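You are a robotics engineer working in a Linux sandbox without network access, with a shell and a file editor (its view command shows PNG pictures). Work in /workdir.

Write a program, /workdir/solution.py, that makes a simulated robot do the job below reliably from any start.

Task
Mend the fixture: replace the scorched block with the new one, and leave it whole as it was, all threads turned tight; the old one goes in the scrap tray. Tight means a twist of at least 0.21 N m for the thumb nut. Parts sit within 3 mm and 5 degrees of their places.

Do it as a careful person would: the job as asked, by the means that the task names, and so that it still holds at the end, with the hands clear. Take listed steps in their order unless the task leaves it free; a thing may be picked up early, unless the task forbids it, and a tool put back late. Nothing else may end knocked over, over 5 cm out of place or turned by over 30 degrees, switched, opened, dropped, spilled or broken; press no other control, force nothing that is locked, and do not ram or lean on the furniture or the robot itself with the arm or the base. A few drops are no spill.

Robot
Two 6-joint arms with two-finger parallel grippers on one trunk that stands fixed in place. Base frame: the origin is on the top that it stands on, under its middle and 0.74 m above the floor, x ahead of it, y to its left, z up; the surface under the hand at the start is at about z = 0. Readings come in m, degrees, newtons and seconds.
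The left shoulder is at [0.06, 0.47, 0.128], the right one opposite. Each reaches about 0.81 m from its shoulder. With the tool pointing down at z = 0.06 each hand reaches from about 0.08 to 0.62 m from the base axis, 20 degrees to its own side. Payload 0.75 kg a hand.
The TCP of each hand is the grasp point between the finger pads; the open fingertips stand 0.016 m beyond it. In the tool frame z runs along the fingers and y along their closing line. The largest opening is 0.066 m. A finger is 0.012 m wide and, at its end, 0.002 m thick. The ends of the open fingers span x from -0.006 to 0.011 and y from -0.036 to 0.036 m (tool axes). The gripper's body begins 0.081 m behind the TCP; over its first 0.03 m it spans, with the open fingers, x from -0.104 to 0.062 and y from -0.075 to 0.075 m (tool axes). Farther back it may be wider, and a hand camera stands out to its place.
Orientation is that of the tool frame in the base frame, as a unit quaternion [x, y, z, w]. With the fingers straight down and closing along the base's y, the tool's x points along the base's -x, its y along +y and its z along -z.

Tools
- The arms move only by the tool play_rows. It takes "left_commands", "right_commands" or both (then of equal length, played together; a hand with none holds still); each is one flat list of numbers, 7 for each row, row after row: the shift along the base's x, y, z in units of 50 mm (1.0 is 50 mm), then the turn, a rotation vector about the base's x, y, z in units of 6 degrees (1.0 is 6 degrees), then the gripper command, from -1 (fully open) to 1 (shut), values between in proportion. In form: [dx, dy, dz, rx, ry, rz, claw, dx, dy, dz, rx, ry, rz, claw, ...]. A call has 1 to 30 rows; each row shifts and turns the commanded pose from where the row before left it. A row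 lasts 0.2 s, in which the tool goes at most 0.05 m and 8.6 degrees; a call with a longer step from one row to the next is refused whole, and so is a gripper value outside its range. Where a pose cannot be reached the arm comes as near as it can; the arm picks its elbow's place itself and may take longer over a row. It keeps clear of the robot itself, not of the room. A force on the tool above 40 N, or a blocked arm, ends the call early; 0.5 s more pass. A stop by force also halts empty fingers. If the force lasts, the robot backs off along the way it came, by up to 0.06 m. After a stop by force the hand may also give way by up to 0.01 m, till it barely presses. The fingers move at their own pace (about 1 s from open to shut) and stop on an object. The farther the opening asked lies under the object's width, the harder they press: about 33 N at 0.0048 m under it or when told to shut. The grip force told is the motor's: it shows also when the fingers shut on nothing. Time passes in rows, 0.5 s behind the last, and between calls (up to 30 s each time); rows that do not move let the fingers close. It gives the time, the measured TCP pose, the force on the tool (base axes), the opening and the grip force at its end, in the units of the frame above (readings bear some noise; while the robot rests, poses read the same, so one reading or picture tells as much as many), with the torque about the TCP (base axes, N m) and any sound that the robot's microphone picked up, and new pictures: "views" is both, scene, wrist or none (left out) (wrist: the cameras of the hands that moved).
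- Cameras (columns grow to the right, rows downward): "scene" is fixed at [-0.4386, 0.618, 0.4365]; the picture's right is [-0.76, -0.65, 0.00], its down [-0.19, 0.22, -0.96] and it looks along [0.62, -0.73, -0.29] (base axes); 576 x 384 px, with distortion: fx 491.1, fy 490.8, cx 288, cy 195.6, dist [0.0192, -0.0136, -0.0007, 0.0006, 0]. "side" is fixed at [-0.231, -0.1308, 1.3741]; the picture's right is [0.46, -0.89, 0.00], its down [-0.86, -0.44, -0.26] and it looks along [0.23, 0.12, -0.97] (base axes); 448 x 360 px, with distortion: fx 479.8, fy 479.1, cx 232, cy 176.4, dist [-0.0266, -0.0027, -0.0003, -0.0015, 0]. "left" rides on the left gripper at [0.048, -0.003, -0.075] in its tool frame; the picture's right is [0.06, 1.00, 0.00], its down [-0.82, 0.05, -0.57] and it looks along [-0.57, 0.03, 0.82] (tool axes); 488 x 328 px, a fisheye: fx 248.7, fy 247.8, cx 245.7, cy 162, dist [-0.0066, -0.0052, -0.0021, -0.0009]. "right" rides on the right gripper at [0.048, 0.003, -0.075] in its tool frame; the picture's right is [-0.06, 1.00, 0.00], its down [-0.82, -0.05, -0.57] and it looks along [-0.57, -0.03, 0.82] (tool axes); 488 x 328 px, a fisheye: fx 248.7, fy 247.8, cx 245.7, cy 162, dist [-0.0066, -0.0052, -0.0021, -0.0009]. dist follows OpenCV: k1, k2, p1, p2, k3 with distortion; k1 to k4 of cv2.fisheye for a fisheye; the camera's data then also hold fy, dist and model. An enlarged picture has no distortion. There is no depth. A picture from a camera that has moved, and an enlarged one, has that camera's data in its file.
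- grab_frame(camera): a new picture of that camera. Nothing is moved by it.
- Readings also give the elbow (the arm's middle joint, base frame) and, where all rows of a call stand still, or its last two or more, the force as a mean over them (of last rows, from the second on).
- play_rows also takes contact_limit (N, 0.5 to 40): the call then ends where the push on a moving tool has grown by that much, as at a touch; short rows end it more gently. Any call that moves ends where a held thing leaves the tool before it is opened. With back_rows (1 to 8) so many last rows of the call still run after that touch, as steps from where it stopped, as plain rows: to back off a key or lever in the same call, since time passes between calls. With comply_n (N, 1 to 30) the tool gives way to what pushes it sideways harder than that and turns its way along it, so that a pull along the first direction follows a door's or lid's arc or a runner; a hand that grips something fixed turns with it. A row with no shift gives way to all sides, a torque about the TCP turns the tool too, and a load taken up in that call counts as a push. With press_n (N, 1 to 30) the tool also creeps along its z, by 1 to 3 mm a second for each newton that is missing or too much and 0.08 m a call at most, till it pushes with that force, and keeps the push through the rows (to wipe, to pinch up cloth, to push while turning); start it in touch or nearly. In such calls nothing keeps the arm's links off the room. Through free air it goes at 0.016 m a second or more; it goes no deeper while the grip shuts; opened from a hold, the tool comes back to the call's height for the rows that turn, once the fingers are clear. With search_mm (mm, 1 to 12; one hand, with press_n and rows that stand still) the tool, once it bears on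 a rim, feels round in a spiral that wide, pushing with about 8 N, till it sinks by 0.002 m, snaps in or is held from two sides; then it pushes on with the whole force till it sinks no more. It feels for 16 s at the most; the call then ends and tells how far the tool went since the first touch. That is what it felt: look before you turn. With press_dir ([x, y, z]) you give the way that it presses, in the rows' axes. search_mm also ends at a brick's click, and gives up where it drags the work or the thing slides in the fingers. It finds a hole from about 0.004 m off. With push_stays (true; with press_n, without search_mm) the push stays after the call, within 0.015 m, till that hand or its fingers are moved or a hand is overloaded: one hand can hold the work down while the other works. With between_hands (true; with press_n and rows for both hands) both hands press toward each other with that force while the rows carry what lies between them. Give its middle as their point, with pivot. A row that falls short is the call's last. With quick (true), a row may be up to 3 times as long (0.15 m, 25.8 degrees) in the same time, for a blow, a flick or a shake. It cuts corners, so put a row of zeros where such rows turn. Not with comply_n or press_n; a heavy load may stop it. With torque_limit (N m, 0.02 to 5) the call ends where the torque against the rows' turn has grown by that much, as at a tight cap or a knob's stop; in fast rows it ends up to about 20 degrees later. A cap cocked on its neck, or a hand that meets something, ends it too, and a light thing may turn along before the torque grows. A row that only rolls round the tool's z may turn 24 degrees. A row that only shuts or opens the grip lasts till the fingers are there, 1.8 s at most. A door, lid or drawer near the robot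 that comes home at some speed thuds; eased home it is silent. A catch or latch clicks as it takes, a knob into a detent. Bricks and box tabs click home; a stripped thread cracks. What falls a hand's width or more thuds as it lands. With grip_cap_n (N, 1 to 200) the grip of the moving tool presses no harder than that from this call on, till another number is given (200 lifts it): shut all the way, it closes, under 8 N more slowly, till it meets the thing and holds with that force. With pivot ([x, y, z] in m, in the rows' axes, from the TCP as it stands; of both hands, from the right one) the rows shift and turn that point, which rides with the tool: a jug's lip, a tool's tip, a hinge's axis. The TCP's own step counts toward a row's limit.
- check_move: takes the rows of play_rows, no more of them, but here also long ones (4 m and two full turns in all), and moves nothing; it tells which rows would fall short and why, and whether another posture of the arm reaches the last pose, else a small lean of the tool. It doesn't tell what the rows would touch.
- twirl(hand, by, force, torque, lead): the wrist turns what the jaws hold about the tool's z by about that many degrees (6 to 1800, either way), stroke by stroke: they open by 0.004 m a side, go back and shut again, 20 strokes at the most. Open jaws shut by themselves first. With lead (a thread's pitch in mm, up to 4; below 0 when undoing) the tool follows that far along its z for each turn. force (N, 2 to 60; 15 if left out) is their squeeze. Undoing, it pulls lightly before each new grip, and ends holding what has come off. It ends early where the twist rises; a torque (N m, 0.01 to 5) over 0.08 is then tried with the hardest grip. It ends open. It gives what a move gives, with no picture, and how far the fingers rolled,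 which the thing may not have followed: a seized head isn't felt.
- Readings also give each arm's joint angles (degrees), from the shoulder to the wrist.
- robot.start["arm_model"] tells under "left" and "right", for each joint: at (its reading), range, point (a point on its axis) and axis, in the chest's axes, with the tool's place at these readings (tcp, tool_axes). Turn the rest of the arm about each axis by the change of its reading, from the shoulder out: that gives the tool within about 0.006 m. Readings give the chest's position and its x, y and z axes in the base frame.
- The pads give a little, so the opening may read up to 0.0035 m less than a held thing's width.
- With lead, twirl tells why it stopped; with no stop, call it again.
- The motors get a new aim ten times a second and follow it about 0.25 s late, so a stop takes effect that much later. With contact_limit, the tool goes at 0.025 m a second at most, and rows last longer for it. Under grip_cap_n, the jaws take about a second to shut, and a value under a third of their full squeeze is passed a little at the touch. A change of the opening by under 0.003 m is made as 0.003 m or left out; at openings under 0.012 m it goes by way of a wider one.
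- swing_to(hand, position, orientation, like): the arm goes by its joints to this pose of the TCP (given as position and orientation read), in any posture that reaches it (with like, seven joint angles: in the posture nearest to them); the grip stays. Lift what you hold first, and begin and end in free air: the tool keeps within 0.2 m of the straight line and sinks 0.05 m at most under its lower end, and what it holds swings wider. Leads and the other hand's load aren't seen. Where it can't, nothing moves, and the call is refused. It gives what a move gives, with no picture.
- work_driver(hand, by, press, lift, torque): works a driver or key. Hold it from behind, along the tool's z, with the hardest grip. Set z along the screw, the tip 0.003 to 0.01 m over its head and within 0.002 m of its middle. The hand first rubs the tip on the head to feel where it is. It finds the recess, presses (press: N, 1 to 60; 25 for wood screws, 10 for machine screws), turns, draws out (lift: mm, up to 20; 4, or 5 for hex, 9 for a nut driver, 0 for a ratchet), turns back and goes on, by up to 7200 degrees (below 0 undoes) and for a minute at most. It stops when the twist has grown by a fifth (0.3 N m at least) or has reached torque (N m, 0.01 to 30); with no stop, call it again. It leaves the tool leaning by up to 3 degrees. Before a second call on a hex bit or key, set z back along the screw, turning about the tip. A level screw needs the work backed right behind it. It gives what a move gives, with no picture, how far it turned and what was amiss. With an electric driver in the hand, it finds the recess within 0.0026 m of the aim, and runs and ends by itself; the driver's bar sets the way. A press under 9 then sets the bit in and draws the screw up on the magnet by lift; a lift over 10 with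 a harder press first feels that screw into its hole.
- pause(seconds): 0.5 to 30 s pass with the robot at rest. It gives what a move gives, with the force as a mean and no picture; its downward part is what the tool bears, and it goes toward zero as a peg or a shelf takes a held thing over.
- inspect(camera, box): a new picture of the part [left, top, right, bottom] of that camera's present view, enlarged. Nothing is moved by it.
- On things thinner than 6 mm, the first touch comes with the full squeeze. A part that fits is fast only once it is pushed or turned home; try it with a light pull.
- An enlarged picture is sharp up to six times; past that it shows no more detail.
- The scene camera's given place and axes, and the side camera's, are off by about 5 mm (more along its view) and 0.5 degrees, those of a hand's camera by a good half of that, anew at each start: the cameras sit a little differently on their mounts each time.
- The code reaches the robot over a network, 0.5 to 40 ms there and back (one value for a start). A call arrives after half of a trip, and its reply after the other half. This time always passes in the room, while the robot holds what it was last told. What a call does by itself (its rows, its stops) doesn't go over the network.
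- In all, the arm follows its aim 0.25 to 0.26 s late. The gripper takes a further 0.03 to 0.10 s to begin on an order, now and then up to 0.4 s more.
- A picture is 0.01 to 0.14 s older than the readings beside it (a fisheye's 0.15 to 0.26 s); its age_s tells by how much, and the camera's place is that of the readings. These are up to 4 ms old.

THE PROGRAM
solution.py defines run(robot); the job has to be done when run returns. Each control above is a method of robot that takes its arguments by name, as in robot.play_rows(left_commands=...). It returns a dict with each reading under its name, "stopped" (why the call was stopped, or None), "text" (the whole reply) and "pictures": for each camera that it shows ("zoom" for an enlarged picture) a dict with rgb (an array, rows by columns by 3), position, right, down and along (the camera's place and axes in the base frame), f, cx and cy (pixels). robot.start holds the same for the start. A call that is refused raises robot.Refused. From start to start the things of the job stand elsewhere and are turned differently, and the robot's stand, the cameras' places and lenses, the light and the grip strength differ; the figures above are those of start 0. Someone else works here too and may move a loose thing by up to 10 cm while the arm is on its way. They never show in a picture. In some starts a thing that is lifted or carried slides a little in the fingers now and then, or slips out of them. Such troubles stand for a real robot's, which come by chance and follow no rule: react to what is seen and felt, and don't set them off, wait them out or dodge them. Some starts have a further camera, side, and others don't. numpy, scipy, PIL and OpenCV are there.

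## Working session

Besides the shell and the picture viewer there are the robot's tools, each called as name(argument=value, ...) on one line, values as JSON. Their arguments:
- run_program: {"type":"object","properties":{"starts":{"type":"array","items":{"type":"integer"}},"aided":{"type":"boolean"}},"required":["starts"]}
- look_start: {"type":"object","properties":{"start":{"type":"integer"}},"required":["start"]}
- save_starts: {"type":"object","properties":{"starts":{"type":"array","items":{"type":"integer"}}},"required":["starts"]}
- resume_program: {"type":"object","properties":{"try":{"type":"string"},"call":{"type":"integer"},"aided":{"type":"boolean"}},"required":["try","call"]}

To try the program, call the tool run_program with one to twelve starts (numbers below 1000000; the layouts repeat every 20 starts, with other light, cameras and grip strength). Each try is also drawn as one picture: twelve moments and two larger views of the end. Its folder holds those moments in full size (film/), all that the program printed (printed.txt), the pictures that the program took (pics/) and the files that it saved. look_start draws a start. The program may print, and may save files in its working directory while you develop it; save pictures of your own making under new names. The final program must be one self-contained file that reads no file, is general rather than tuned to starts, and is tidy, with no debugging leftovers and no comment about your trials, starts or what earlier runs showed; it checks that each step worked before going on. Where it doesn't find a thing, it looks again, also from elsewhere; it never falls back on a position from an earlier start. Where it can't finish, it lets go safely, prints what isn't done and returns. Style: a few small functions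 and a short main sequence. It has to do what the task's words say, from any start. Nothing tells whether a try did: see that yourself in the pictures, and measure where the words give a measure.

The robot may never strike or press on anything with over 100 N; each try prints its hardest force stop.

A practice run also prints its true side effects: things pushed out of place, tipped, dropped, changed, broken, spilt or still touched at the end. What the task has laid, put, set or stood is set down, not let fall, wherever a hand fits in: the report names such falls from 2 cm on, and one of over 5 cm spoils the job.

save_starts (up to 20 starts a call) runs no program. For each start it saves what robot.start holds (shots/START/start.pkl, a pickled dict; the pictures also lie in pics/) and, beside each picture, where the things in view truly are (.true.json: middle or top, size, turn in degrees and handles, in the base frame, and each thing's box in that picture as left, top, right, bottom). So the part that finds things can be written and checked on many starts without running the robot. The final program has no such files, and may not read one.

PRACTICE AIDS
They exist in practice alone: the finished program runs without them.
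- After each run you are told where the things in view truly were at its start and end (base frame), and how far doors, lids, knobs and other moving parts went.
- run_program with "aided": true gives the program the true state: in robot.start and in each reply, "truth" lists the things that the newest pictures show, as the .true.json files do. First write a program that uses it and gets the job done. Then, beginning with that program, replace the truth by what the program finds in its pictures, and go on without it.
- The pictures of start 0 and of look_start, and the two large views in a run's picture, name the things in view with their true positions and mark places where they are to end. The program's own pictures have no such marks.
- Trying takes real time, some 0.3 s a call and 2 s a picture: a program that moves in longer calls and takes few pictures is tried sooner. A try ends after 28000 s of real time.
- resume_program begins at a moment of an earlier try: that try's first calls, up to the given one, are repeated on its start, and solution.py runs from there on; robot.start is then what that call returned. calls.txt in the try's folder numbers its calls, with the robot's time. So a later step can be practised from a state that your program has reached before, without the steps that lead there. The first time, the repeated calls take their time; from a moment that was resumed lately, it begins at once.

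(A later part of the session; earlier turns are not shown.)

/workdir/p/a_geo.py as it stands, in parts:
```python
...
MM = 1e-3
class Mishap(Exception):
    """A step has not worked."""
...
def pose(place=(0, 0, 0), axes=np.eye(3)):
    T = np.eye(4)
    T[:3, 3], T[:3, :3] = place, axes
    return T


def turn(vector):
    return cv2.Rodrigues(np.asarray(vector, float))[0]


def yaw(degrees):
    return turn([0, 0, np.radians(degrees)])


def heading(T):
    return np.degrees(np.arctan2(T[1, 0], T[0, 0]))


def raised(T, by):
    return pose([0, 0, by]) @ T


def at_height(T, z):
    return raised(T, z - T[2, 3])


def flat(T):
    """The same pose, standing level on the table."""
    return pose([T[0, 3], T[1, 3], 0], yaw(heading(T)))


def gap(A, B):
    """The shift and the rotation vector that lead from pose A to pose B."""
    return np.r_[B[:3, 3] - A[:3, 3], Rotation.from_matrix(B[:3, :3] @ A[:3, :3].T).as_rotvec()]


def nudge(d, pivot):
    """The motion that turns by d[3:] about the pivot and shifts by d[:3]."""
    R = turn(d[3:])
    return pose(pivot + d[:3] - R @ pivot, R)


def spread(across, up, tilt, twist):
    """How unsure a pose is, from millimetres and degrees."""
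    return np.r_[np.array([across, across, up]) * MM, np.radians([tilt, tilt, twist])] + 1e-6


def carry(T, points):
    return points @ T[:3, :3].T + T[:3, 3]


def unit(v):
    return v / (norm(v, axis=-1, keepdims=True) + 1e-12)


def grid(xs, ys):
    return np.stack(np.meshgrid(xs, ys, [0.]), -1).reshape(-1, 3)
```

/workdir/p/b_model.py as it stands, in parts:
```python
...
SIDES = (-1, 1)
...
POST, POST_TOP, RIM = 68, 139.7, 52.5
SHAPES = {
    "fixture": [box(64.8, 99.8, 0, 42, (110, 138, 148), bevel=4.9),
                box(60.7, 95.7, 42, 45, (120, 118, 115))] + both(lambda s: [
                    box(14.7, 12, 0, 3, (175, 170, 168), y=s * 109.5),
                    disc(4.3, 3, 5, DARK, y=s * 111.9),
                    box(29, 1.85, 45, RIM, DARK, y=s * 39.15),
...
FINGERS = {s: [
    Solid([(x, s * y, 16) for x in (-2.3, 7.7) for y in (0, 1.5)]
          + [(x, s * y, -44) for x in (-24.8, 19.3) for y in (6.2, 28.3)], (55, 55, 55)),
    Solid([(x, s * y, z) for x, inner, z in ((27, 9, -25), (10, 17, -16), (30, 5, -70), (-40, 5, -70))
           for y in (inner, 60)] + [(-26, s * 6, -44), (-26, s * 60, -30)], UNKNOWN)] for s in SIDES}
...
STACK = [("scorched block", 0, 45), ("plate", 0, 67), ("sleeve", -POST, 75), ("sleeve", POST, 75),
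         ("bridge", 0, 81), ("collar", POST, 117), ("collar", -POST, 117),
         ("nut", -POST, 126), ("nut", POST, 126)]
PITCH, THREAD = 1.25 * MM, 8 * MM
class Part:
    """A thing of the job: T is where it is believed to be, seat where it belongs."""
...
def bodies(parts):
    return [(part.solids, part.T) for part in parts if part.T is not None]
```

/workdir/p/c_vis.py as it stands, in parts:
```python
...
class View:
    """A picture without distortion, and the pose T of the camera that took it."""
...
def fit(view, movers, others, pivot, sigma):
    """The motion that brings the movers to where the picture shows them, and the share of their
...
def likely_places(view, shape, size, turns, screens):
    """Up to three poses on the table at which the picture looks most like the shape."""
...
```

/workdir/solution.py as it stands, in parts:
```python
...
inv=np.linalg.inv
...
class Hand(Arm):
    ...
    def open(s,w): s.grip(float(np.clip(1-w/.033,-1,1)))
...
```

```bash
cd /workdir/p && cat > d_arm.py <<'E'
# ---------------------------------------------------------------- moving

DOWN = np.diag([-1., 1, -1])
JOINTS = [0, 1, 3, 4, 5, 6]
CLEAR = .158  # what is carried passes over everything with its foot at this height


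class Arm:
    """One arm. Its true joint angles are the read ones, q, plus the offsets that the camera
    reveals. Its commands make up for the sag and the friction of its joints."""

    def __init__(self, robot, name):
        self.robot, self.name, self.side = robot, name, 1 if name == "left" else -1
        model, chest = robot.start["arm_model"][name], robot.start["chest position"]
        self.q0 = np.radians(model["at"])[JOINTS]
        self.points = np.array(model["point"])[JOINTS] + chest
        self.axes = unit(np.array(model["axis"])[JOINTS])
        tool_axes = Rotation.from_matrix(np.transpose(model["tool_axes"])).as_matrix()
        self.T0 = self.command = pose(np.add(model["tcp"], chest), tool_axes)
        self.offsets, self.bias, self.claw = np.zeros(6), np.zeros(6), -1.
        self.read(robot.start)

    def forward(self, q):
        """The tool's pose at these joint angles, and its Jacobian."""
        T, points, axes = np.eye(4), [], []
        for point, axis, angle in zip(self.points, self.axes, q - self.q0):
            points.append(carry(T, point))
            axes.append(T[:3, :3] @ axis)
            T = T @ nudge(np.r_[0, 0, 0, axis * angle], point)
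        T = T @ self.T0
        return T, np.c_[np.cross(axes, T[:3, 3] - np.array(points)), axes].T

    def inverse(self, goal, q):
        for _ in range(40):
            T, J = self.forward(q)
            step = solve(J.T @ J + 1e-5 * np.eye(6), J.T @ gap(T, goal))
            q = q + step / max(1, norm(step) / .3)
            q[2] = max(q[2], .1)
            if norm(step) < 1e-5:
                break
        return q

    def read(self, reply):
        place, quaternion, angles, self.width, force, torque = (
            reply[f"{self.name}_{key}"] for key in
            ("position", "orientation", "joint angles", "gripper_width", "force", "torque"))
        self.reading = pose(place, Rotation.from_quat(quaternion).as_matrix())
        self.q = self.inverse(self.reading, np.radians(angles)[JOINTS])
        self.load, self.twist = force[2], torque[2]
        self.o = reply  #D

    @property
    def T(self):
        return self.forward(self.q + self.offsets)[0]

    def aim(self, q, effort=0):
        """The command that brings the joints to q; effort, from -1 to 1, is against friction."""
        reach = norm((self.forward(q)[0][:3, 3] - self.points[0])[:2])
        sag = np.radians([0, 2.7 * reach - .38, .4, 0, 0, 0])
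        friction = np.radians([.1, .25 + reach, .3, .13, .18, .15])
        return self.forward(q + self.bias - sag + effort * friction)[0]

    def play(self, commands, **options):
        """Play one row for each commanded pose. Gives the reason if the robot stopped early."""
        for first in range(0, len(commands), 30):
            rows = []
            for T in commands[first:first + 30]:
                rows += [*(gap(self.command, T) / np.repeat([.05, np.radians(6)], 3)).tolist(), self.claw]
                self.command = T
            reply = self.robot.play_rows(**{self.name + "_commands": rows}, **options)
            self.read(reply)
            if reply["stopped"]:
                note('STOPPED', reply['stopped'], '|', extra(reply))  #D
                self.command = self.reading
                return reply["stopped"]

    def glide(self, goal, step=.03, learn=.3):
        """Go straight to the goal. Gives by how much the tool has missed it."""
        start, q, effort, commands = self.T, self.q, 0, []
        way = gap(start, goal)
        n = int(max(norm(way[:3]) / step, np.degrees(norm(way[3:])) / 6)) + 1
        for i in range(1, n + 1):
            last, q = q, self.inverse(nudge(way * i / n, start[:3, 3]) @ start, q + self.offsets) - self.offsets
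            effort = np.clip(effort + np.degrees(q - last) / .2, -1, 1)
            commands.append(self.aim(q, effort))
        stopped = self.play(commands + commands[-1:] * (n > 1))
        self.robot.log.append(('glide', dict(hand=self.name, goal=q, q=self.q, effort=effort, bias=self.bias.copy(), learn=learn, way=way), None))  #D
        note('   glide', mm(way[:3]), 'miss', mm((self.T - goal)[:3, 3]), 'z %.1f' % (self.T[2, 3] * 1e3), 'F', self.o[self.name + '_force'])  #D
        if stopped:
            raise Mishap(f"the {self.name} arm was stopped ({stopped})")
        self.bias += learn * np.clip(q - self.q, -.01, .01)
        return (self.T - goal)[:3, 3]

    def settle(self, goal, within=MM):
        for _ in range(5):
            if norm(self.glide(goal, .01) * [1, 1, .7]) < within:
                break

    def travel(self, goal):
        """Rise to the goal's height, then cross over to it."""
        if self.T[2, 3] < goal[2, 3] - .01:
            self.glide(at_height(self.T, min(goal[2, 3], CLEAR + .03)), .02)
        self.glide(goal)

    def lower(self, goal, margin):
        """Feel the way down, from a margin above the goal to as far below it, until something
        bears the hand. Gives how far above the goal that is."""
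        while self.T[2, 3] > goal[2, 3] + margin + 3 * MM:
            z = max(goal[2, 3] + margin, self.T[2, 3] - .015)
            if self.glide(at_height(goal, z), .008, 0)[2] > 3 * MM and (self.load > 10 or z == goal[2, 3] + margin):
                break
        free = np.clip(self.load, 0, 5)
        for z in np.arange(self.T[2, 3] - 2 * MM, goal[2, 3] - margin, -2 * MM):
            if self.load > free + 5:
                break
            self.glide(at_height(goal, z), learn=0)
        return self.T[2, 3] - goal[2, 3]

    def grip(self, opening):
        """Work the fingers, with the arm pushing nowhere."""
        self.claw = float(np.clip(1 - opening / .033, -1, 1))
        self.play([self.command])

    def roll(self, to, pace=23, **options):
        """Turn the wrist alone to that angle; clockwise from above is down."""
        n = int(abs(to - np.degrees(self.q[5])) / pace) + 1
        angles = np.linspace(self.q[5], np.radians(to), n + 1)
        return self.play([self.aim(np.r_[self.q[:5], a]) for a in angles], **options)


class Hand(Arm):
    """An arm with its camera, and the part that it holds."""

    def __init__(self, robot, name, parts):
        super().__init__(robot, name)
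        s = self.side
        self.parts, self.held, self.grasp, self.gain = parts, None, None, 1
        self.facing = yaw(-90 * s) @ DOWN
        self.lookouts = [pose([x, s * y, z], yaw(-s * a) @ DOWN) for x, y, z, a in (
            (.17, .35, .3, 90), (.14, .25, .27, 70), (.23, .17, .26, 80), (.1, .19, .27, 105))]
        along = unit(np.array([-.5738, .0347 * s, .8183]))
        down = unit(np.cross(along, [.0604 * s, .9982, 0]))
        self.mount = pose([.0475, -.0031 * s, -.0753], np.c_[np.cross(down, along), down, along])

    def fingers(self):
        return [(FINGERS[s], self.T @ pose([0, s * self.width / 2, 0])) for s in SIDES]

    def view(self, window=(84, 0, 408, 200)):
        picture = self.robot.inspect(camera=self.name, box=list(window))["pictures"]["zoom"]
        if self.held:
            self.held.T = self.T @ self.grasp
        return View(picture, self.T @ self.mount, self.gain)

    def calibrate(self):
        """Learn the camera's colour cast from the table, and its place from the fingers."""
        self.glide(self.lookouts[0])
        view = self.view((94, 30, 394, 320))
        upper = view.image[:250].reshape(-1, 3)
        greyish = (upper[:, 0] < 1.35 * upper[:, 1]) & (upper[:, 1] > .6 * upper[:, 1].mean())
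        self.gain = 168 / np.median(upper[greyish], 0)
        view.image *= self.gain
        D, match = fit(view, self.fingers(), [], view.T[:3, 3], spread(3, 3, .25, .25))
        note('calibrate', self.name, self.gain, '%.2f' % match, mm((inv(self.T) @ inv(D) @ view.T - self.mount)[:3, 3])); show(self, view)  #D
        if match > .5:
            self.mount = inv(self.T) @ inv(D) @ view.T

    def correct(self, D, view):
        """Take it that the hand truly lies moved by D from where it was believed to be."""
        self.offsets = self.inverse(D @ self.T, self.q + self.offsets) - self.q
        view.T = self.T @ self.mount
        if self.held:
            self.held.T = self.T @ self.grasp

    def measure(self, view, part, sigma):
        """The part's pose as the picture shows it, and how well it matches there."""
        others = self.fingers() + bodies(p for p in self.parts if p is not part)
        D, match = fit(view, bodies([part]), others, carry(part.T, [0, 0, part.size[2]] * np.ones(3)), sigma)
        note(' measure', part.name, '%.2f' % match, 'moved', mm(gap(part.T, D @ part.T)[:3]), np.degrees(gap(part.T, D @ part.T)[3:]).round(1), 'at', mm((D @ part.T)[:3, 3])); show(self, view)  #D
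        return D @ part.T, match

    def look(self, doubt=1):
        """Take the hand's bearings from the fixture, and see how the held part lies in it."""
        for wider in (1, 2, 4):
            view = self.view()
            others = self.fingers() + bodies(p for p in self.parts if not p.mounted)
            D, match = fit(view, bodies(p for p in self.parts if p.mounted), others, self.T[:3, 3],
                           spread(2.5, 2.5, .8, .8) * doubt * wider)
            note(' look', self.name, '%.2f' % match, mm(gap(self.T, inv(D) @ self.T)[:3]), np.degrees(gap(self.T, inv(D) @ self.T)[3:]).round(1)); show(self, view, D)  #D
            if match > .5:
                self.correct(inv(D), view)
                return self.check_grasp(view) if self.held else view
        raise Mishap("the fixture does not look as it should")

    def check_grasp(self, view):
        part = self.held
        for wider in (1, 3):
            T, match = self.measure(view, part, spread(2, 2, 3, 0 if part.round else 2) * wider)
            if match > .4 and abs(self.width - part.width) < 5 * MM:
                part.T, self.grasp = T, inv(self.T) @ T
                note('   grasp', mm(self.grasp[:3, 3]), np.degrees(self.grasp[:2, 2]).round(1), self.width)  #D
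                return view
        raise Mishap(f"the {part.name} is not in the fingers as it should be")

    def gripping(self, part, T):
        """The tool's pose for gripping the part when that lies at T."""
        beyond = 0 if part.seat is None else norm((part.seat[:3, 3] - self.points[0])[:2]) - .555
        return T @ pose([0, self.side * np.clip(beyond, 0, .02), part.hold], self.facing)

    def bringing(self, T):
        """The tool's pose that brings the held part to T."""
        return T @ inv(self.grasp)

    def let_go(self):
        if self.held:
            self.held.T = self.T @ self.grasp
        self.play([self.aim(self.q)])
        self.grip(self.width + .016)
        self.held = None


E
cat > e_job.py <<'E'
# ---------------------------------------------------------------- finding things

def spot(hand, part, shape):
    """Search the hand's present view for the shape. Gives its pose as seen, or None."""
    view = hand.view()
    screens = hand.fingers() + bodies(p for p in hand.parts if p is not part)
    turns = [yaw(a) for a in ([0] if part.round else range(-90, 90, 15))]
    for T in likely_places(view, shape, part.size, turns, screens):
        D, match = fit(view, [(s, T @ S) for s, S in shape], screens, T[:3, 3],
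                       spread(8, 8, 2.5, 0 if part.round else 6))
        note(' spot', part.name, '%.2f' % match, mm((D @ T)[:3, 3]), round(heading(D @ T))); show(hand, view)  #D
        if match > .5:
            return D @ T


def seek(hand, part, shape=None):
    """Search for a thing from each of the hand's lookouts in turn."""
    for lookout in hand.lookouts:
        hand.travel(lookout)
        T = spot(hand, part, shape or [(part.solids, np.eye(4))])
        if T is not None:
            return T
    raise Mishap(f"the {part.name} is not to be found")


def find_fixture(hands):
    """The fixture's pose, from where both hands see themselves to be next to it."""
    fixture, seen, read = Part("fixture"), [], []
    shape = [(SHAPES[name], pose([0, y * MM, z * MM])) for name, y, z in [("fixture", 0, 0)] + STACK]
    for hand in hands:
        seen.append(inv(seek(hand, fixture, shape)) @ hand.T)
        read.append((hand.T[:3, 3], hand.q))
        hand.travel(hand.lookouts[0])
    a, b = (seen[0] - seen[1])[:3, 3], read[0][0] - read[1][0]
    R = turn([0, 0, np.arctan2(b[1], b[0]) - np.arctan2(a[1], a[0])])
    T = flat(pose((read[0][0] + read[1][0] - R @ (seen[0] + seen[1])[:3, 3]) / 2, R))
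    for hand, S, (_, q) in zip(hands, seen, read):
        hand.offsets = hand.inverse(T @ S, q) - q
        note('fixture', mm(T[:3, 3]), heading(T), np.degrees(hand.offsets))  #D
    return T


def sight(hand, part, doubt):
    """Look at a part on the table where it is expected; its standing level corrects the hand."""
    view = hand.view()
    T, match = hand.measure(view, part, spread(3, 2, .7, 0 if part.round else 2) * doubt)
    if match > .5:
        part.T = flat(T)
        hand.correct(part.T @ inv(T), view)
    return match > .5


def free_place(hand, part):
    """A place on the hand's side of the table with room for the part, the fingers and the hand."""
    ring = np.array([yaw(a)[0] for a in range(0, 360, 10)])
    taken = np.vstack([carry(p.T, p.points) for p in hand.parts if p.T is not None and p is not part]
                      + [.05 * ring, .03 * ring + [-.01, 0, .1], .11 * ring + hand.points[0] * [1, 1, 0]])
    middle = hand.parts[0].T[:3, 3]
    places = grid(np.arange(-.07, middle[0] + .04, .01), hand.side * np.arange(.08, .32, .01))
    high = taken[:, 2:] > .08
    room = np.where(high, [.06, .07], [part.width / 2 + .025, part.size[1] + .005])
    apart = np.abs((taken + high * [0, .02 * hand.side, 0] - places[:, None])[..., :2]) - room
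    merit = np.minimum(apart.max(2).min(1), .035) - .03 * norm(places - middle, axis=1)
    note('free_place', mm(places[merit.argmax()]), merit.max())  #D
    return pose(places[merit.argmax()])


# ---------------------------------------------------------------- handling parts

def gate(hand, part):
    """Where a part comes to and leaves the fixture: over its seat, or a block beside the posts."""
    aside = np.array([-.05, .014 * hand.side, 0]) * ("block" in part.name)
    return at_height(part.seat @ pose(aside), CLEAR)


def reach_mounted(hand, part):
    hand.travel(hand.gripping(part, gate(hand, part)))
    hand.look(3)
    goal = hand.gripping(part, part.T)
    hand.glide(raised(goal, .025), .02)
    hand.look()
    hand.settle(goal, 2 * MM)
    hand.look()
    hand.settle(goal)


def best_end(hand, part):
    """A block may be gripped from either end: keep the hand's tail off the posts and the leaflet."""
    def cost(T):
        tail = carry(hand.gripping(part, T), np.array([-.07, 0, 0]))
        post = min(norm((carry(hand.parts[0].T, np.array([0, s * POST * MM, 0])) - tail)[:2]) for s in SIDES)
        wrist = 60 - 90 + hand.side * heading(T)
        return abs(heading(T)) / 1000 + tail[0] - 5 * min(post, .08) + (abs(wrist) > 150)
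    return min((part.T, part.T @ pose(axes=yaw(180))), key=cost)


def reach_lying(hand, part):
    for _ in range(4):
        if part.T is None:
            part.T = flat(seek(hand, part))
        if "block" in part.name:
            part.T = best_end(hand, part)
        hand.travel(hand.gripping(part, raised(part.T, CLEAR)))
        for height, doubt in ((.08, 3), (.025, 1)):
            hand.glide(hand.gripping(part, raised(part.T, height)), .02)
            if not sight(hand, part, doubt):
                part.T = None
                break
        else:
            return hand.settle(hand.gripping(part, part.T), 1.2 * MM)
    raise Mishap(f"the {part.name} does not stay where it was seen")


def unscrew(hand, nut):
    """Turn the nut back, stroke by stroke, until a light pull lifts it."""
    for stroke in range(1, 15):
        hand.grip(nut.width + .013)
        hand.roll(-155)
        regrip(hand, nut)
        hand.roll(155)
        nut.T = raised(nut.seat, min(stroke * PITCH * 310 / 360, THREAD))
        note('stroke', stroke, hand.width, hand.twist, mm(hand.T[:3, 3] - nut.seat[:3, 3]))  #D
        if (nut.T - nut.seat)[2, 3] > THREAD - .3 * PITCH and all(
                hand.glide(raised(hand.T, 6 * MM), learn=0)[2] > -3 * MM for _ in range(2)):
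            return
    raise Mishap("a nut does not come off")


def regrip(hand, nut):
    """Centre the open fingers on the nut as the wrist stands, and shut them."""
    hand.settle(pose(raised(nut.T, nut.hold)[:3, 3], yaw(heading(hand.T) + 180) @ DOWN), 1.5 * MM)
    hand.grip(0)
    if abs(hand.width - nut.width) > 4 * MM:
        raise Mishap("the fingers have missed the nut")


def pick(hand, part):
    """Take a part from the fixture or from the table and lift it clear."""
    hand.claw = float(max(-1, 1 - (part.width + .022) / .033))
    mounted = part.mounted
    (reach_mounted if mounted else reach_lying)(hand, part)
    hand.grasp = inv(hand.gripping(part, np.eye(4)))
    if mounted and part.name == "nut":
        unscrew(hand, part)
    hand.grip(0)
    if abs(hand.width - part.width) > 4 * MM:
        raise Mishap(f"the fingers have missed the {part.name}")
    hand.held, part.mounted = part, False
    if mounted and "block" in part.name:
        hand.glide(raised(hand.T, .018), .008)
        hand.glide(hand.bringing(gate(hand, part)), .015)
    else:
        hand.glide(at_height(hand.T, CLEAR + part.hold), .008 if mounted else .02)
    if mounted and part.name == "nut":
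        hand.roll(-20 * hand.side)
    hand.check_grasp(hand.view())


def set_down(hand, part, place):
    """Stand the held part at a place, feeling for the surface."""
    hand.travel(hand.bringing(at_height(place, CLEAR)))
    hand.glide(hand.bringing(raised(place, .025)), .02)
    hand.check_grasp(hand.view())
    if hand.lower(hand.bringing(place), .012) > .014:
        raise Mishap(f"something is in the way of the {part.name}")
    hand.let_go()
    hand.glide(raised(hand.T, .05), .012)
    if not sight(hand, part, 1.5):
        note('NOT SEEN after set down')  #D
        part.T = flat(part.T)


def park(hand, part):
    set_down(hand, part, free_place(hand, part))


def scrap(hand, part):
    tray = next(p for p in hand.parts if p.name == "tray")
    across = (heading(tray.T) + 180) % 180 - 90
    set_down(hand, part, pose(raised(tray.T, 4 * MM)[:3, 3], yaw(across)))


def enter(hand, part):
    """Start the held part on its posts or in its pocket, dabbing round the spot if it catches."""
    dabs = [np.zeros(3)] * 2 + [yaw(137.5 * k)[0] * MM * (.8 + .12 * k) for k in range(14)]
    for k, dab in enumerate(dabs):
        brink = pose(dab) @ at_height(part.seat, part.entry)
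        if k % 3 < 2:
            hand.glide(hand.bringing(raised(brink, 4 * MM)), .01)
            hand.look()
        hand.settle(hand.bringing(raised(brink, 2.5 * MM)), .8 * MM)
        free = hand.load
        note('  dab', k, mm(dab), 'from', mm(gap(brink, hand.T @ hand.grasp)[:3]), np.degrees(gap(brink, hand.T @ hand.grasp)[3:]).round(1))  #D
        for depth in (1, 3.5, 6):
            hand.glide(hand.bringing(raised(brink, -depth * MM)), learn=0)
            if hand.load > max(free, 0) + 9:
                break
        if (hand.T @ hand.grasp)[2, 3] < part.entry - 3.2 * MM:
            note('ENTERED', part.name, k)  #D
            return
    raise Mishap(f"the {part.name} does not go on")


def mount(hand, part):
    """Put the held part in its place on the fixture, and see that it sits there."""
    hand.travel(hand.bringing(gate(hand, part)))
    hand.look(3)
    hand.glide(hand.bringing(at_height(part.seat, part.entry + .012)), .015)
    hand.look()
    enter(hand, part)
    rest = raised(part.seat, THREAD * (part.name == "nut"))
    above = hand.lower(hand.bringing(rest), 4 * MM)
    note('LOWERED', part.name, mm(above))  #D
    if above > 4 * MM:
        raise Mishap(f"the {part.name} sticks above its seat")
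    hand.let_go()
    part.T, part.mounted = rest, True
    hand.glide(raised(hand.T, .025), .012)
    T, match = hand.measure(hand.look(), part, spread(1, 2, 1, 0 if part.round else 1))
    note('SEATED', part.name, mm(gap(part.seat, T)[:3]), '%.2f' % match)  #D
    if part.name == "nut":
        tighten(hand, part)


def tighten(hand, nut):
    checkpoint('tighten', hand, nut)  #D
    for stroke in range(1, 12):
        hand.grip(nut.width + .013)
        hand.roll(155)
        T, match = hand.measure(hand.look(), nut, spread(.5, 2, .5, 0))
        nut.T = at_height(nut.seat, T[2, 3])
        regrip(hand, nut)
        near = (nut.T - nut.seat)[2, 3] < 2.2 * MM
        stopped = hand.roll(-155, 6 if near else 23, torque_limit=.15)
        note('stroke', stroke, mm((nut.T - nut.seat)[2, 3]), hand.width, hand.twist, mm(hand.T[:3, 3] - nut.seat[:3, 3]), stopped, np.degrees(hand.q[5]))  #D
        if stopped:
            for _ in range(20):
                hand.play([hand.command @ pose(axes=yaw(1.5))])
                note('   snug', np.degrees(hand.q[5]).round(1), hand.o[hand.name + '_torque'], hand.width, extra(hand.o))  #D
                if abs(hand.twist) > .38:
                    return hand.let_go()
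    raise Mishap("a nut does not get tight")


def transfer(hands, hand, part, put):
    """Move a part with one hand while the other keeps out of the way."""
    checkpoint('transfer', hands, hand, part, put)  #D
    for other in hands:
        if other is not hand and norm((other.T - other.lookouts[0])[:3, 3]) > .04:
            other.travel(other.lookouts[0])
    pick(hand, part)
    checkpoint(put.__name__, hand, part)  #D
    put(hand, part)


# ---------------------------------------------------------------- the job

def mend(hands, parts):
    left, right = hands
    for hand in hands:
        hand.calibrate()
    place = find_fixture(hands)
    old, *stack = [Part(name, place @ pose([0, y * MM, z * MM]), True) for name, y, z in STACK]
    new, tray = Part("new block", old.seat), Part("tray")
    parts += [Part("fixture", place, True), old, *stack, new, tray]
    new.T, tray.T = flat(seek(left, new)), flat(seek(right, tray))

    def nearer(part):
        post = (part.seat - place)[1, 3]
        return left if (post if part.round else place[1, 3] + .015) > 0 else right

    for part in reversed(stack):
        transfer(hands, nearer(part), part, park)
    transfer(hands, right, old, scrap)
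    transfer(hands, left, new, mount)
    for part in stack:
        transfer(hands, nearer(part), part, mount)


def run(robot):
    parts = []
    hands = [Hand(robot, name, parts) for name in ("left", "right")]
    STATE.update(hands=hands)  #D
    try:
        mend(hands, parts)
    except Mishap as trouble:
        print("Not done:", trouble)
        note('FAILED', trouble)  #D
    for hand in hands:
        hand.travel(hand.lookouts[0])
E
cat > z_dev.py <<'E'


# ======================= development harness
import pickle, time, traceback, base64, zlib, io, sys
np.set_printoptions(precision=2, suppress=True, linewidth=200)
OUT = open('out.txt', 'w'); STATE = {}
def mm(v): return (np.asarray(v) * 1000).round(1)
def note(*a): r = STATE['robot']; print('%4d %5.0f' % (r.n, r.t), *a, file=OUT, flush=True)
def extra(o): return ' ; '.join(l for l in o['text'].split('\n') if not l.startswith(('left', 'right', 'chest', 't:', 'truth')))[:300]
class Log:
    def __init__(s, robot): s.r = robot; s.start = robot.start; s.Refused = robot.Refused; s.log = []; s.n = 0; s.t = 0
    def __getattr__(s, name):
        def f(**k):
            o = getattr(s.r, name)(**k); s.n += 1; s.t = o.get('t', s.t)
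            c = dict(o)
            if c.get('pictures'): c['pictures'] = {a: dict(p, rgb=cv2.imencode('.jpg', p['rgb'][:, :, ::-1], [1, 96, cv2.IMWRITE_JPEG_SAMPLING_FACTOR, cv2.IMWRITE_JPEG_SAMPLING_FACTOR_444])[1]) for a, p in c['pictures'].items()}
            s.log.append((name, dict(k, n=s.n), c))
            if name != 'inspect' and extra(o) and not o['stopped']: note('TEXT', extra(o))
            return o
        return f
def show(hand, view, D=None):
    im = np.clip(view.image[:, :, ::-1], 0, 255).astype('u1').copy()
    for uv, res, w in getattr(view, 'last', []):
        for p, r, ww in zip(uv, res, w):
            cv2.circle(im, tuple(int(x) for x in np.round(p * 8)), 5, (0, 255, 0) if ww > 0 and abs(r) < 1 else (0, 0, 255), -1, cv2.LINE_AA, 3)
    r = STATE['robot']; cv2.imwrite('d%04d.jpg' % r.n, im)
    r.log.append(('show', dict(n=r.n, hand=hand.name, cam=view.T, T=hand.T, q=hand.q, D=D, gain=hand.gain, width=hand.width, held=hand.held and hand.held.name, parts=[(p.name, p.T, p.mounted) for p in hand.parts]), None))
def checkpoint(name, *args):
    hands = STATE['hands']; parts = hands[0].parts; r = STATE['robot']
    note('=====', name, *[getattr(a, 'name', getattr(a, '__name__', '')) for a in args])
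    r.log.append(('check', dict(n=r.n, name=name, hands=[{k: parts.index(v) if isinstance(v, Part) else v for k, v in h.__dict__.items() if k not in ('robot', 'parts', 'o')} for h in hands],
                                parts=[{k: v for k, v in p.__dict__.items() if k not in ('solids', 'points')} for p in parts]), None))
def restore(robot, c):
    parts = []
    for d in c['parts']: p = Part(d['name']); keep = {k: getattr(p, k) for k in ('width', 'hold', 'entry', 'size')}; p.__dict__.update(d, **keep); parts.append(p)
    hands = []
    for d in c['hands']:
        h = Hand.__new__(Hand); h.__dict__.update(d, robot=robot, parts=parts, o=robot.start); h.held = None if h.held is None else parts[h.held]; hands.append(h)
    STATE['hands'] = hands; robot.n = c['n']
    return hands, parts
_run = run
def run(robot):
    robot = STATE['robot'] = Log(robot); t0 = time.time()
    try:
        if 'CHECK' in globals(): resume(*restore(robot, pickle.loads(zlib.decompress(base64.b64decode(CHECK)))))
        else: _run(robot)
    except Exception:
        note(traceback.format_exc()); print('CRASH', traceback.format_exc()[-300:])
    finally:
        pickle.dump(({k: v for k, v in robot.start.items() if k != 'pictures'}, robot.log), open('log.pkl', 'wb'))
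        print('real %.0f s' % (time.time() - t0))
E
cd .. && cat > build.py <<'E'
"""build.py dev | final | resume RUN N script.py"""
import sys,re,pickle,base64,zlib
src=''.join(open('p/'+f).read() for f in ('a_geo.py','b_model.py','c_vis.py','d_arm.py','e_job.py'))
if sys.argv[1]=='final': src=''.join(l for l in src.splitlines(True) if not l.rstrip().endswith('#D'))
else: src+=open('p/z_dev.py').read()
if sys.argv[1]=='dev' and len(sys.argv)>2: src+=open(sys.argv[2]).read()
if sys.argv[1]=='resume':
    st,log=pickle.load(open(f'runs/{sys.argv[2]}/log.pkl','rb'))
    c=[k for n,k,o in log if n=='check' and k['n']==int(sys.argv[3])][-1]
    src+='CHECK=%r\n'%base64.b64encode(zlib.compress(pickle.dumps(c)))+open(sys.argv[4]).read()
open('solution.py','w').write(src); compile(src,'solution.py','exec'); print(len(src.splitlines()),'lines')
E
python3 build.py dev; df -h /workdir | tail -1; du -sh runs/006_start18; grep -a -m3 -n "stroke" runs/006_start18/out.txt; head -8 runs/006_start18/calls.txt | cut -c1-200
```

```text
925 lines
/dev/vda        252G  1.8G   80G   3% /
107M	runs/006_start18
17:stroke 0 22.3 0.0295 0.0295 [-0.21 -0.15 -0.04] [-1.7 -1.3  1.1] [ 0.9 -0.5  0.4] [  62.2   20.9   75.9    2.9   82.3 -154.1]
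18:stroke 1 31.5 0.0308 0.0308 [-0.27 -0.1  -0.02] [0.  0.5 7.1] [ 0.8 -0.4  1.2] [  62.2   21.    75.7    2.9   82.5 -154.6]
19:stroke 2 41.0 0.0297 0.0295 [-0.24 -0.14 -0.04] [0.9 0.3 4.4] [ 0.8 -0.4  2.1] [  62.2   21.    75.6    2.9   82.7 -154.5]
1 1.7 s swing_to
2 1.7 s inspect
3 3.5 s swing_to
4 3.5 s inspect
5 3.6 s inspect
6 3.8 s inspect
7 6.4 s play_rows
8 7.6 s play_rows
```

```bash
cd /workdir && python3 - <<'E'
s=open('p/d_arm.py').read()
i=s.index('    def roll(');j=s.index('class Hand')
s=s[:i]+'''    def roll(self, to, pace=23, **options):
        """Turn the wrist alone to that angle, counted anticlockwise as seen from above."""
        by = to - self.side * np.degrees(self.q[5])
        angles = np.linspace(0, -by, int(abs(by) / pace) + 2)
        return self.play([self.aim(self.q) @ pose(axes=yaw(a)) for a in angles], **options)


'''+s[j:]
open('p/d_arm.py','w').write(s)
E
python3 build.py dev
```

```text
925 lines
```

run_program(starts=[0,9,1], aided=true)

```text
start 0: the program ran to its end; ended at 704 s after 657 calls; force stops 0; side effects: tf bridge is still touched; picture: runs/009_start0/film.png
truly, at the start (base frame, m): new block middle [0.186, 0.297, 0.016], turned 119.0 degrees; nest plate middle [0.17, 0.01, 0.073], turned -90.0 degrees; pressure bridge middle [0.17, 0.01, 0.099], turned -90.0 degrees; spacer sleeve middle [0.17, 0.078, 0.09], turned -90.0 degrees; thrust collar middle [0.17, 0.078, 0.121], turned -90.0 degrees; spacer sleeve middle [0.17, -0.058, 0.09], turned -90.0 degrees; thrust collar middle [0.17, -0.058, 0.121], turned -90.0 degrees; thumb nut middle [0.17, 0.078, 0.134], turned -90.0 degrees; thumb nut middle [0.17, -0.058, 0.134], turned -90.0 degrees; scorched block middle [0.17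, 0.01, 0.06], turned -90.0 degrees; scrap bin top [0.103, -0.264, 0.004], turned -92.0 degrees; leaflet middle [0.473, -0.043, 0.133], turned -90.0 degrees; scrap tray middle [0.103, -0.264, 0.023], turned -92.0 degrees
truly, at the end (base frame, m): new block middle [0.17, 0.01, 0.061], turned 90.0 degrees; nest plate middle [0.171, 0.009, 0.074], turned -90.0 degrees; pressure bridge middle [0.174, 0.347, 0.302], turned -89.0 degrees; spacer sleeve middle [0.17, 0.078, 0.09], turned -90.0 degrees; thrust collar middle [0.077, 0.24, 0.005], turned -91.0 degrees; spacer sleeve middle [0.17, -0.058, 0.09], turned -90.0 degrees; thrust collar middle [-0.035, -0.237, 0.005], turned -89.0 degrees; thumb nut middle [0.046, 0.168, 0.009], turned 55.0 degrees; thumb nut middle [-0.038, -0.17, 0.009], turned 70.0 degrees; scorched block middle [0.104, -0.266, 0.02], turned -2.0 degrees; scrap bin top [0.103, -0.264, 0.004], turned -92.0 degrees; scrap tray middle [0.103, -0.264, 0.023], turned -92.0 degrees
Not done: the bridge sticks above its seat
real 1146 s

start 9: the program ran to its end; ended at 298 s after 226 calls; force stops 0; side effects: none; picture: runs/009_start9/film.png
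truly, at the start (base frame, m): new block middle [0.276, 0.12, 0.016], turned -103.0 degrees; nest plate middle [0.22, -0.09, 0.073], turned -90.0 degrees; pressure bridge middle [0.22, -0.09, 0.099], turned -90.0 degrees; spacer sleeve middle [0.22, -0.022, 0.09], turned -90.0 degrees; thrust collar middle [0.22, -0.022, 0.121], turned -90.0 degrees; spacer sleeve middle [0.22, -0.158, 0.09], turned -90.0 degrees; thrust collar middle [0.22, -0.158, 0.121], turned -90.0 degrees; thumb nut middle [0.22, -0.022, 0.134], turned -90.0 degrees; thumb nut middle [0.22, -0.158, 0.134], turned -90.0 degrees; scorched block middle [0.22, -0.09, 0.06], turned -90.0 degrees; scrap bin top [0.298, -0.377, 0.004], turned -120.0 degrees; scrap tray middle [0.298, -0.377, 0.023], turned -120.0 degrees
truly, at the end (base frame, m): new block middle [0.276, 0.12, 0.016], turned -103.0 degrees; nest plate middle [0.22, -0.09, 0.074], turned -90.0 degrees; pressure bridge middle [0.22, -0.089, 0.107], turned -90.0 degrees; spacer sleeve middle [0.22, -0.022, 0.09], turned -90.0 degrees; thrust collar middle [0.22, -0.022, 0.137], turned -89.0 degrees; spacer sleeve middle [0.22, -0.158, 0.09], turned -90.0 degrees; thrust collar middle [0.102, -0.248, 0.005], turned -89.0 degrees; thumb nut middle [0.169, 0.121, 0.009], turned 46.0 degrees; thumb nut middle [0.081, -0.163, 0.009], turned 96.0 degrees; scorched block middle [0.22, -0.09, 0.061], turned -90.0 degrees; scrap bin top [0.298, -0.377, 0.004], turned -120.0 degrees; scrap tray middle [0.298, -0.377, 0.023], turned -120.0 degrees; leaflet middle [0.533, -0.001, 0.133], turned -95.0 degrees
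Not done: the fingers have missed the collar
CRASH ^^^^^^^^^^^^^^^^^^^^^^^^^^^^^^^^^^^^^^^^^^^^
  File "solution.py", line 454, in glide
    raise Mishap(f"the {self.name} arm was stopped ({stopped})")
<run_path>.Mishap: the left arm was stopped (stopped in row 4 (left hand): the held thing left the tool; the commanded pose is now the measured one)

real 487 s

start 1: the program ran to its end; ended at 547 s after 455 calls; force stops 0; side effects: none; picture: runs/009_start1/film.png
truly, at the start (base frame, m): new block middle [0.173, 0.275, 0.016], turned 63.0 degrees; nest plate middle [0.22, 0.06, 0.073], turned -90.0 degrees; pressure bridge middle [0.22, 0.06, 0.099], turned -90.0 degrees; spacer sleeve middle [0.22, 0.128, 0.09], turned -90.0 degrees; thrust collar middle [0.22, 0.128, 0.121], turned -90.0 degrees; spacer sleeve middle [0.22, -0.008, 0.09], turned -90.0 degrees; thrust collar middle [0.22, -0.008, 0.121], turned -90.0 degrees; thumb nut middle [0.22, 0.128, 0.134], turned -90.0 degrees; thumb nut middle [0.22, -0.008, 0.134], turned -90.0 degrees; scorched block middle [0.22, 0.06, 0.06], turned -90.0 degrees; scrap bin top [0.194, -0.243, 0.004], turned -109.0 degrees; leaflet middle [0.507, 0.207, 0.133], turned -82.0 degrees; scrap tray middle [0.194, -0.243, 0.023], turned -109.0 degrees
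truly, at the end (base frame, m): new block middle [0.22, 0.06, 0.061], turned 90.0 degrees; nest plate middle [0.254, 0.275, 0.007], turned -91.0 degrees; pressure bridge middle [-0.047, 0.182, 0.018], turned -91.0 degrees; spacer sleeve middle [0.063, 0.304, 0.015], turned -91.0 degrees; thrust collar middle [0.052, 0.231, 0.005], turned -91.0 degrees; spacer sleeve middle [0.114, -0.087, 0.015], turned -90.0 degrees; thrust collar middle [-0.028, -0.155, 0.005], turned -90.0 degrees; thumb nut middle [0.072, 0.159, 0.009], turned 42.0 degrees; thumb nut middle [0.062, -0.154, 0.009], turned 85.0 degrees; scorched block middle [0.209, -0.237, 0.02], turned -18.0 degrees; scrap bin top [0.195, -0.243, 0.004], turned -109.0 degrees; scrap tray middle [0.195, -0.243, 0.023], turned -109.0 degrees; leaflet middle [0.507, 0.207, 0.133], turned -82.0 degrees
Not done: the plate does not stay where it was seen
real 887 s
```

```bash
cd /workdir; for s in 0 9 1; do tail -n 12 runs/009_start$s/out.txt; done
```

```text
 649   694   dab 7 [1.2 0.8 0. ] from [0.7 0.3 1.1] [ 0.  -0.1  0. ]
 650   695    glide [-0.7 -0.3 -2.1] miss [ 0.5 -0.9  1.3] z 153.5 F [0.7, -4.4, 0.9]
 651   696    glide [-0.5  0.9 -3.8] miss [ 0.3 -0.4  2.4] z 152.1 F [2.0, -4.8, 0.1]
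 652   696    glide [-0.3  0.4 -4.9] miss [ 0.3  0.1 -0.1] z 147.1 F [1.3, -4.6, -0.2]
 652   696 ENTERED bridge 7
 653   698    glide [ -1.5  -0.8 -15. ] miss [1.5 1.4 2.5] z 134.5 F [-0.2, 2.0, 2.5]
 654   699    glide [ -1.5  -1.4 -12. ] miss [1.5 1.7 5.8] z 128.3 F [-0.3, 3.4, 12.4]
 654   699 LOWERED bridge 9.8
 654   699 FAILED the bridge sticks above its seat
 655   700    glide [ 0.   0.  59.7] miss [-0.6  0.2  0.3] z 188.3 F [-0.6, 4.9, -4.7]
 656   703    glide [  1.3 333.2 111.7] miss [1.6 0.5 4.7] z 304.7 F [2.0, -1.9, 0.8]
 657   704    glide [-3.5 -0.7 -4.3] miss [3.3 0.6 6. ] z 306.0 F [1.3, 1.4, 3.4]
    else: _run(robot)
          ~~~~^^^^^^^
  File "solution.py", line 874, in run
    hand.travel(hand.lookouts[0])
    ~~~~~~~~~~~^^^^^^^^^^^^^^^^^^
  File "solution.py", line 466, in travel
    self.glide(at_height(self.T, min(goal[2, 3], CLEAR + .03)), .02)
    ~~~~~~~~~~^^^^^^^^^^^^^^^^^^^^^^^^^^^^^^^^^^^^^^^^^^^^^^^^^^^^^^
  File "solution.py", line 454, in glide
    raise Mishap(f"the {self.name} arm was stopped ({stopped})")
<run_path>.Mishap: the left arm was stopped (stopped in row 4 (left hand): the held thing left the tool; the commanded pose is now the measured one)

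 446   534  measure plate 0.46 moved [-5.9  2.  -0.6] [ 0.1 -1.1 -0.3] at [258.9 272.   -0.6]
 447   536    glide [ 0.   0.  89.8] miss [-1.2 -0.4  1.6] z 189.6 F [-0.1, -0.1, -2.9]
 448   538    glide [-90.9  81.5 110.4] miss [1.6 1.6 2.4] z 302.4 F [-0.3, 1.6, -2.5]
 449   538    cand [270. 270.   0.] 0 0.65
 449   538  spot plate 0.61 [264.8 270.7  -0.6] -1
 450   540    glide [  93.1  -81.  -127.4] miss [-1.6 -0.8 -0.6] z 174.4 F [-0.6, 0.8, 1.5]
 451   542    glide [  1.6   0.8 -77.4] miss [-0.7  0.   1.3] z 98.3 F [0.2, 0.2, 2.5]
 452   542  measure plate 0.45 moved [-6.1  1.5 -0.1] [-0.1 -1.  -0.3] at [258.7 272.2  -0.1]
 452   542 FAILED the plate does not stay where it was seen
 453   544    glide [ 0.   0.  89.7] miss [-0.4  0.3 -0.1] z 187.9 F [0.8, 0.5, -1.5]
 454   546    glide [-93.6  79.  112.1] miss [ 4.7 -1.9  1.6] z 301.6 F [0.9, 0.3, -1.7]
 455   547    glide [-1.4  0.4 -4.8] miss [0.3 0.8 3.7] z 303.7 F [0.6, 1.0, 2.1]
```

```bash
cd /workdir && grep -a -E "=====|dab|ENTERED|LOWERED|SEATED|STOPPED|TEXT|NOT SEEN" runs/009_start0/out.txt | cut -c1-150 | tail -n +19 | head -70; sed -n '/mount left bridge/,$p' runs/009_start0/out.txt | head -50 | cut -c1-130
```

```text
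 426   493 ===== transfer  left new block mount
 441   511 ===== mount left new block
 449   519   dab 0 [0. 0. 0.] from [-0.5  0.   2.2] [ 0.  -0.1 -0.1]
 452   521 ENTERED new block 0
 454   522 LOWERED new block 1.5
 458   526 SEATED new block [ 0.1 -0.3  0.3] 1.00
 458   526 ===== transfer  left plate mount
 469   540 ===== mount left plate
 476   545   dab 0 [0. 0. 0.] from [ 0.4 -0.3  2.7] [-0.1 -0.1 -0.1]
 485   552   dab 1 [0. 0. 0.] from [-0.6 -0.3  1.5] [-0.  0. -0.]
 488   554 ENTERED plate 1
 497   562 LOWERED plate 0.0
 501   565 SEATED plate [ 0.2 -0.4  0.1] 0.77
 501   565 ===== transfer  right sleeve mount
 516   584 ===== mount right sleeve
 525   591   dab 0 [0. 0. 0.] from [-0.1 -0.2  1.7] [-0.1  0.1  0.1]
 528   593 ENTERED sleeve 0
 539   602 LOWERED sleeve 2.1
 543   605 SEATED sleeve [0.1 0.6 0.2] 0.94
 543   605 ===== transfer  left sleeve mount
 555   620 ===== mount left sleeve
 563   626   dab 0 [0. 0. 0.] from [ 0.2 -0.7  2.7] [-0.2 -0.1  0.2]
 566   628 ENTERED sleeve 0
 573   634 LOWERED sleeve 1.2
 577   637 SEATED sleeve [-0.2 -0.1  0.1] 0.99
 577   637 ===== transfer  left bridge mount
 588   650 ===== mount left bridge
 598   659   dab 0 [0. 0. 0.] from [ 0.3 -0.1  3.3] [-0.1 -0.  -0.2]
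 602   662   dab 1 [0. 0. 0.] from [ 0.1 -0.2  2.7] [-0.5  0.1  0. ]
 609   667   dab 2 [0.8 0.  0. ] from [0.  1.1 1.9] [0.3 0.  0.1]
 618   673   dab 3 [-0.7 -0.6  0. ] from [ 0.2 -1.2  2.6] [-0.2 -0.1  0. ]
 627   679   dab 4 [0.1 1.  0. ] from [-1.2 -0.2  2.9] [-0.2 -0.  -0.3]
 633   683   dab 5 [ 0.7 -0.9  0. ] from [-0.2  0.1  2.3] [-0.   0.1  0.2]
 639   687   dab 6 [-1.3  0.2  0. ] from [ 0.4 -0.1  1.6] [ 0.  -0.1  0.2]
 649   694   dab 7 [1.2 0.8 0. ] from [0.7 0.3 1.1] [ 0.  -0.1  0. ]
 652   696 ENTERED bridge 7
 654   699 LOWERED bridge 9.8
 588   650 ===== mount left bridge
 589   653    glide [ 220.1 -161.8    3.2] miss [ 2.3 -0.5 -2.5] z 194.0 F [-1.7, 6.4, -4.3]
 590   653  look left 0.76 [ 1.5  5.9 -2.9] [-2.1  0.2  0.4]
 590   653  measure bridge 0.87 moved [-0.2  0.1  0.3] [ 0.   0.4 -0. ] at [171.2  19.8 153. ]
 590   653    grasp [-0.9  0.4 38.2] [-0.4 -0.5] 0.0355
 591   654    glide [ -3.9  -5.4 -25.2] miss [ 0.7 -1.2 -0.1] z 165.8 F [0.2, -1.4, 0.1]
 592   654  look left 0.73 [-0.1 -1.1  0.4] [0.1 0.1 0. ]
 592   654  measure bridge 0.87 moved [0.  0.  0.1] [-0.1  0.1  0. ] at [168.2  13.3 128.1]
 592   654    grasp [-0.9  0.4 38.1] [-0.3 -0.4] 0.0355
 593   656    glide [-0.6  2.2 -8.4] miss [ 1.2 -0.9 -0.2] z 157.7 F [2.5, -9.5, 1.1]
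 594   656  look left 0.73 [-0.9 -0.5  0.9] [0.3 0.2 0.1]
 594   656  measure bridge 0.87 moved [-0.1 -0.   0. ] [-0.2  0.2  0. ] at [168.1  14.3 120.4]
 594   656    grasp [-1.   0.3 38.1] [-0.2 -0.3] 0.0355
 595   657    glide [-0.3  1.2 -2.2] miss [ 0.1 -1.1  1.9] z 158.2 F [2.6, -8.0, 1.2]
 596   658    glide [-0.1  1.1 -1.9] miss [-0.2 -0.9  1.4] z 157.7 F [2.1, -7.4, 3.2]
 597   658    glide [ 0.2  0.9 -1.4] miss [ 0.4 -0.8  0.6] z 156.9 F [-0.1, -1.5, 1.7]
 598   659    glide [-0.4  0.8 -0.6] miss [ 0.3 -0.   0.8] z 157.2 F [-1.1, 2.8, 0.4]
 598   659   dab 0 [0. 0. 0.] from [ 0.3 -0.1  3.3] [-0.1 -0.  -0.2]
 599   660    glide [-0.3  0.  -4.3] miss [0.3 0.1 3.5] z 156.3 F [-0.2, -1.2, 13.1]
 600   661    glide [-0.3 -0.1  1.5] miss [ 0.2 -0.  -1.2] z 156.7 F [-0.2, 5.3, -1.4]
 601   661  look left 0.75 [ 0.4 -0.7 -1.1] [-0.2 -0.2 -0.2]
 601   661  measure bridge 0.87 moved [-0.2 -0.8  0.2] [-1.7  0.4 -0.1] at [168.5  13.7 117.6]
 601   661    grasp [-1.8  0.1 38. ] [1.5 0.1] 0.0355
 602   662    glide [-0.6  0.4  0.6] miss [0.2 0.1 0.2] z 156.4 F [-1.4, 5.2, -0.9]
 602   662   dab 1 [0. 0. 0.] from [ 0.1 -0.2  2.7] [-0.5  0.1  0. ]
 603   662    glide [-0.2 -0.1 -3.7] miss [0.1 0.2 2.4] z 155.1 F [-0.6, 3.7, 4.4]
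 604   663    glide [-0.1 -0.2 -4.9] miss [0.1 0.2 4.9] z 155.1 F [0.5, -2.4, 11.1]
 605   664    glide [ 0.7 -0.2  1.1] miss [-0.2  1.9 -0.7] z 155.5 F [-1.9, 6.3, -3.6]
 606   665    glide [ 0.2 -1.9  0.7] miss [ 0.3  2.1 -1.1] z 155.1 F [-1.9, 7.8, -2.4]
 607   665    glide [-0.3 -2.1  1.1] miss [ 0.3  1.6 -0.6] z 155.6 F [-1.6, 5.6, -1.9]
 608   666    glide [-0.3 -1.6  0.6] miss [ 0.9 -0.4 -0.6] z 155.6 F [-0.1, -0.8, -1.5]
 609   667    glide [-0.9  0.4  0.6] miss [ 0.   1.  -0.6] z 155.6 F [-1.4, 4.7, -2.5]
 609   667   dab 2 [0.8 0.  0. ] from [0.  1.1 1.9] [0.3 0.  0.1]
 610   668    glide [-0.  -1.  -2.9] miss [0.1 0.2 2.5] z 155.2 F [0.6, -4.1, 8.6]
 611   668    glide [-0.1 -0.2 -5. ] miss [ 0.2 -0.1  5. ] z 155.2 F [1.5, -0.5, 13.6]
 612   669    glide [-1.7 -0.5  2.5] miss [ 0.5  0.4 -1.6] z 156.1 F [-1.0, 7.6, -4.5]
 613   669  look left 0.74 [ 1.1 -0.  -0.7] [-0.1 -0.   0.2]
 613   669  measure bridge 0.87 moved [-0.1 -0.9  0.2] [-1.9  0.2 -0.1] at [168.8  14.5 117.6]
 613   669    grasp [-2.7  0.  37.8] [3.5 0.2] 0.0355
 614   670    glide [-1.7 -0.8  0.6] miss [ 0.9 -0.6  0.8] z 156.9 F [-1.1, 6.1, -1.1]
 615   671    glide [-0.9  0.6 -0.8] miss [ 0.8 -0.6  0.9] z 157.0 F [2.0, -5.4, 2.5]
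 616   672    glide [-0.8  0.6 -0.9] miss [ 0.5 -0.6  0.9] z 157.0 F [1.4, -2.6, -0.9]
 617   672    glide [-0.5  0.6 -0.9] miss [ 0.7 -0.9  0.7] z 156.8 F [1.8, -5.2, 3.6]
 618   673    glide [-0.7  0.9 -0.7] miss [ 0.2 -1.   0.1] z 156.2 F [2.8, -6.1, 1.0]
 618   673   dab 3 [-0.7 -0.6  0. ] from [ 0.2 -1.2  2.6] [-0.2 -0.1  0. ]
 619   674    glide [-0.2  1.  -3.6] miss [ 0.1 -0.9  1.9] z 154.4 F [2.5, -7.8, 7.1]
 620   674    glide [-0.1  0.9 -4.4] miss [ 0.2 -0.8  4.3] z 154.4 F [0.0, -1.5, 12.0]
 621   675    glide [0.6 2.4 3.2] miss [-1.2 -0.2 -2.6] z 155.0 F [0.3, -2.3, -2.5]
 622   675  look left 0.76 [-0.4 -2.2 -0.1] [0.1 0.1 0.3]
 622   675  measure bridge 0.86 moved [ 0.1 -0.8  0.2] [-1.8 -0.2  0. ] at [166.5  13.4 117.1]
```

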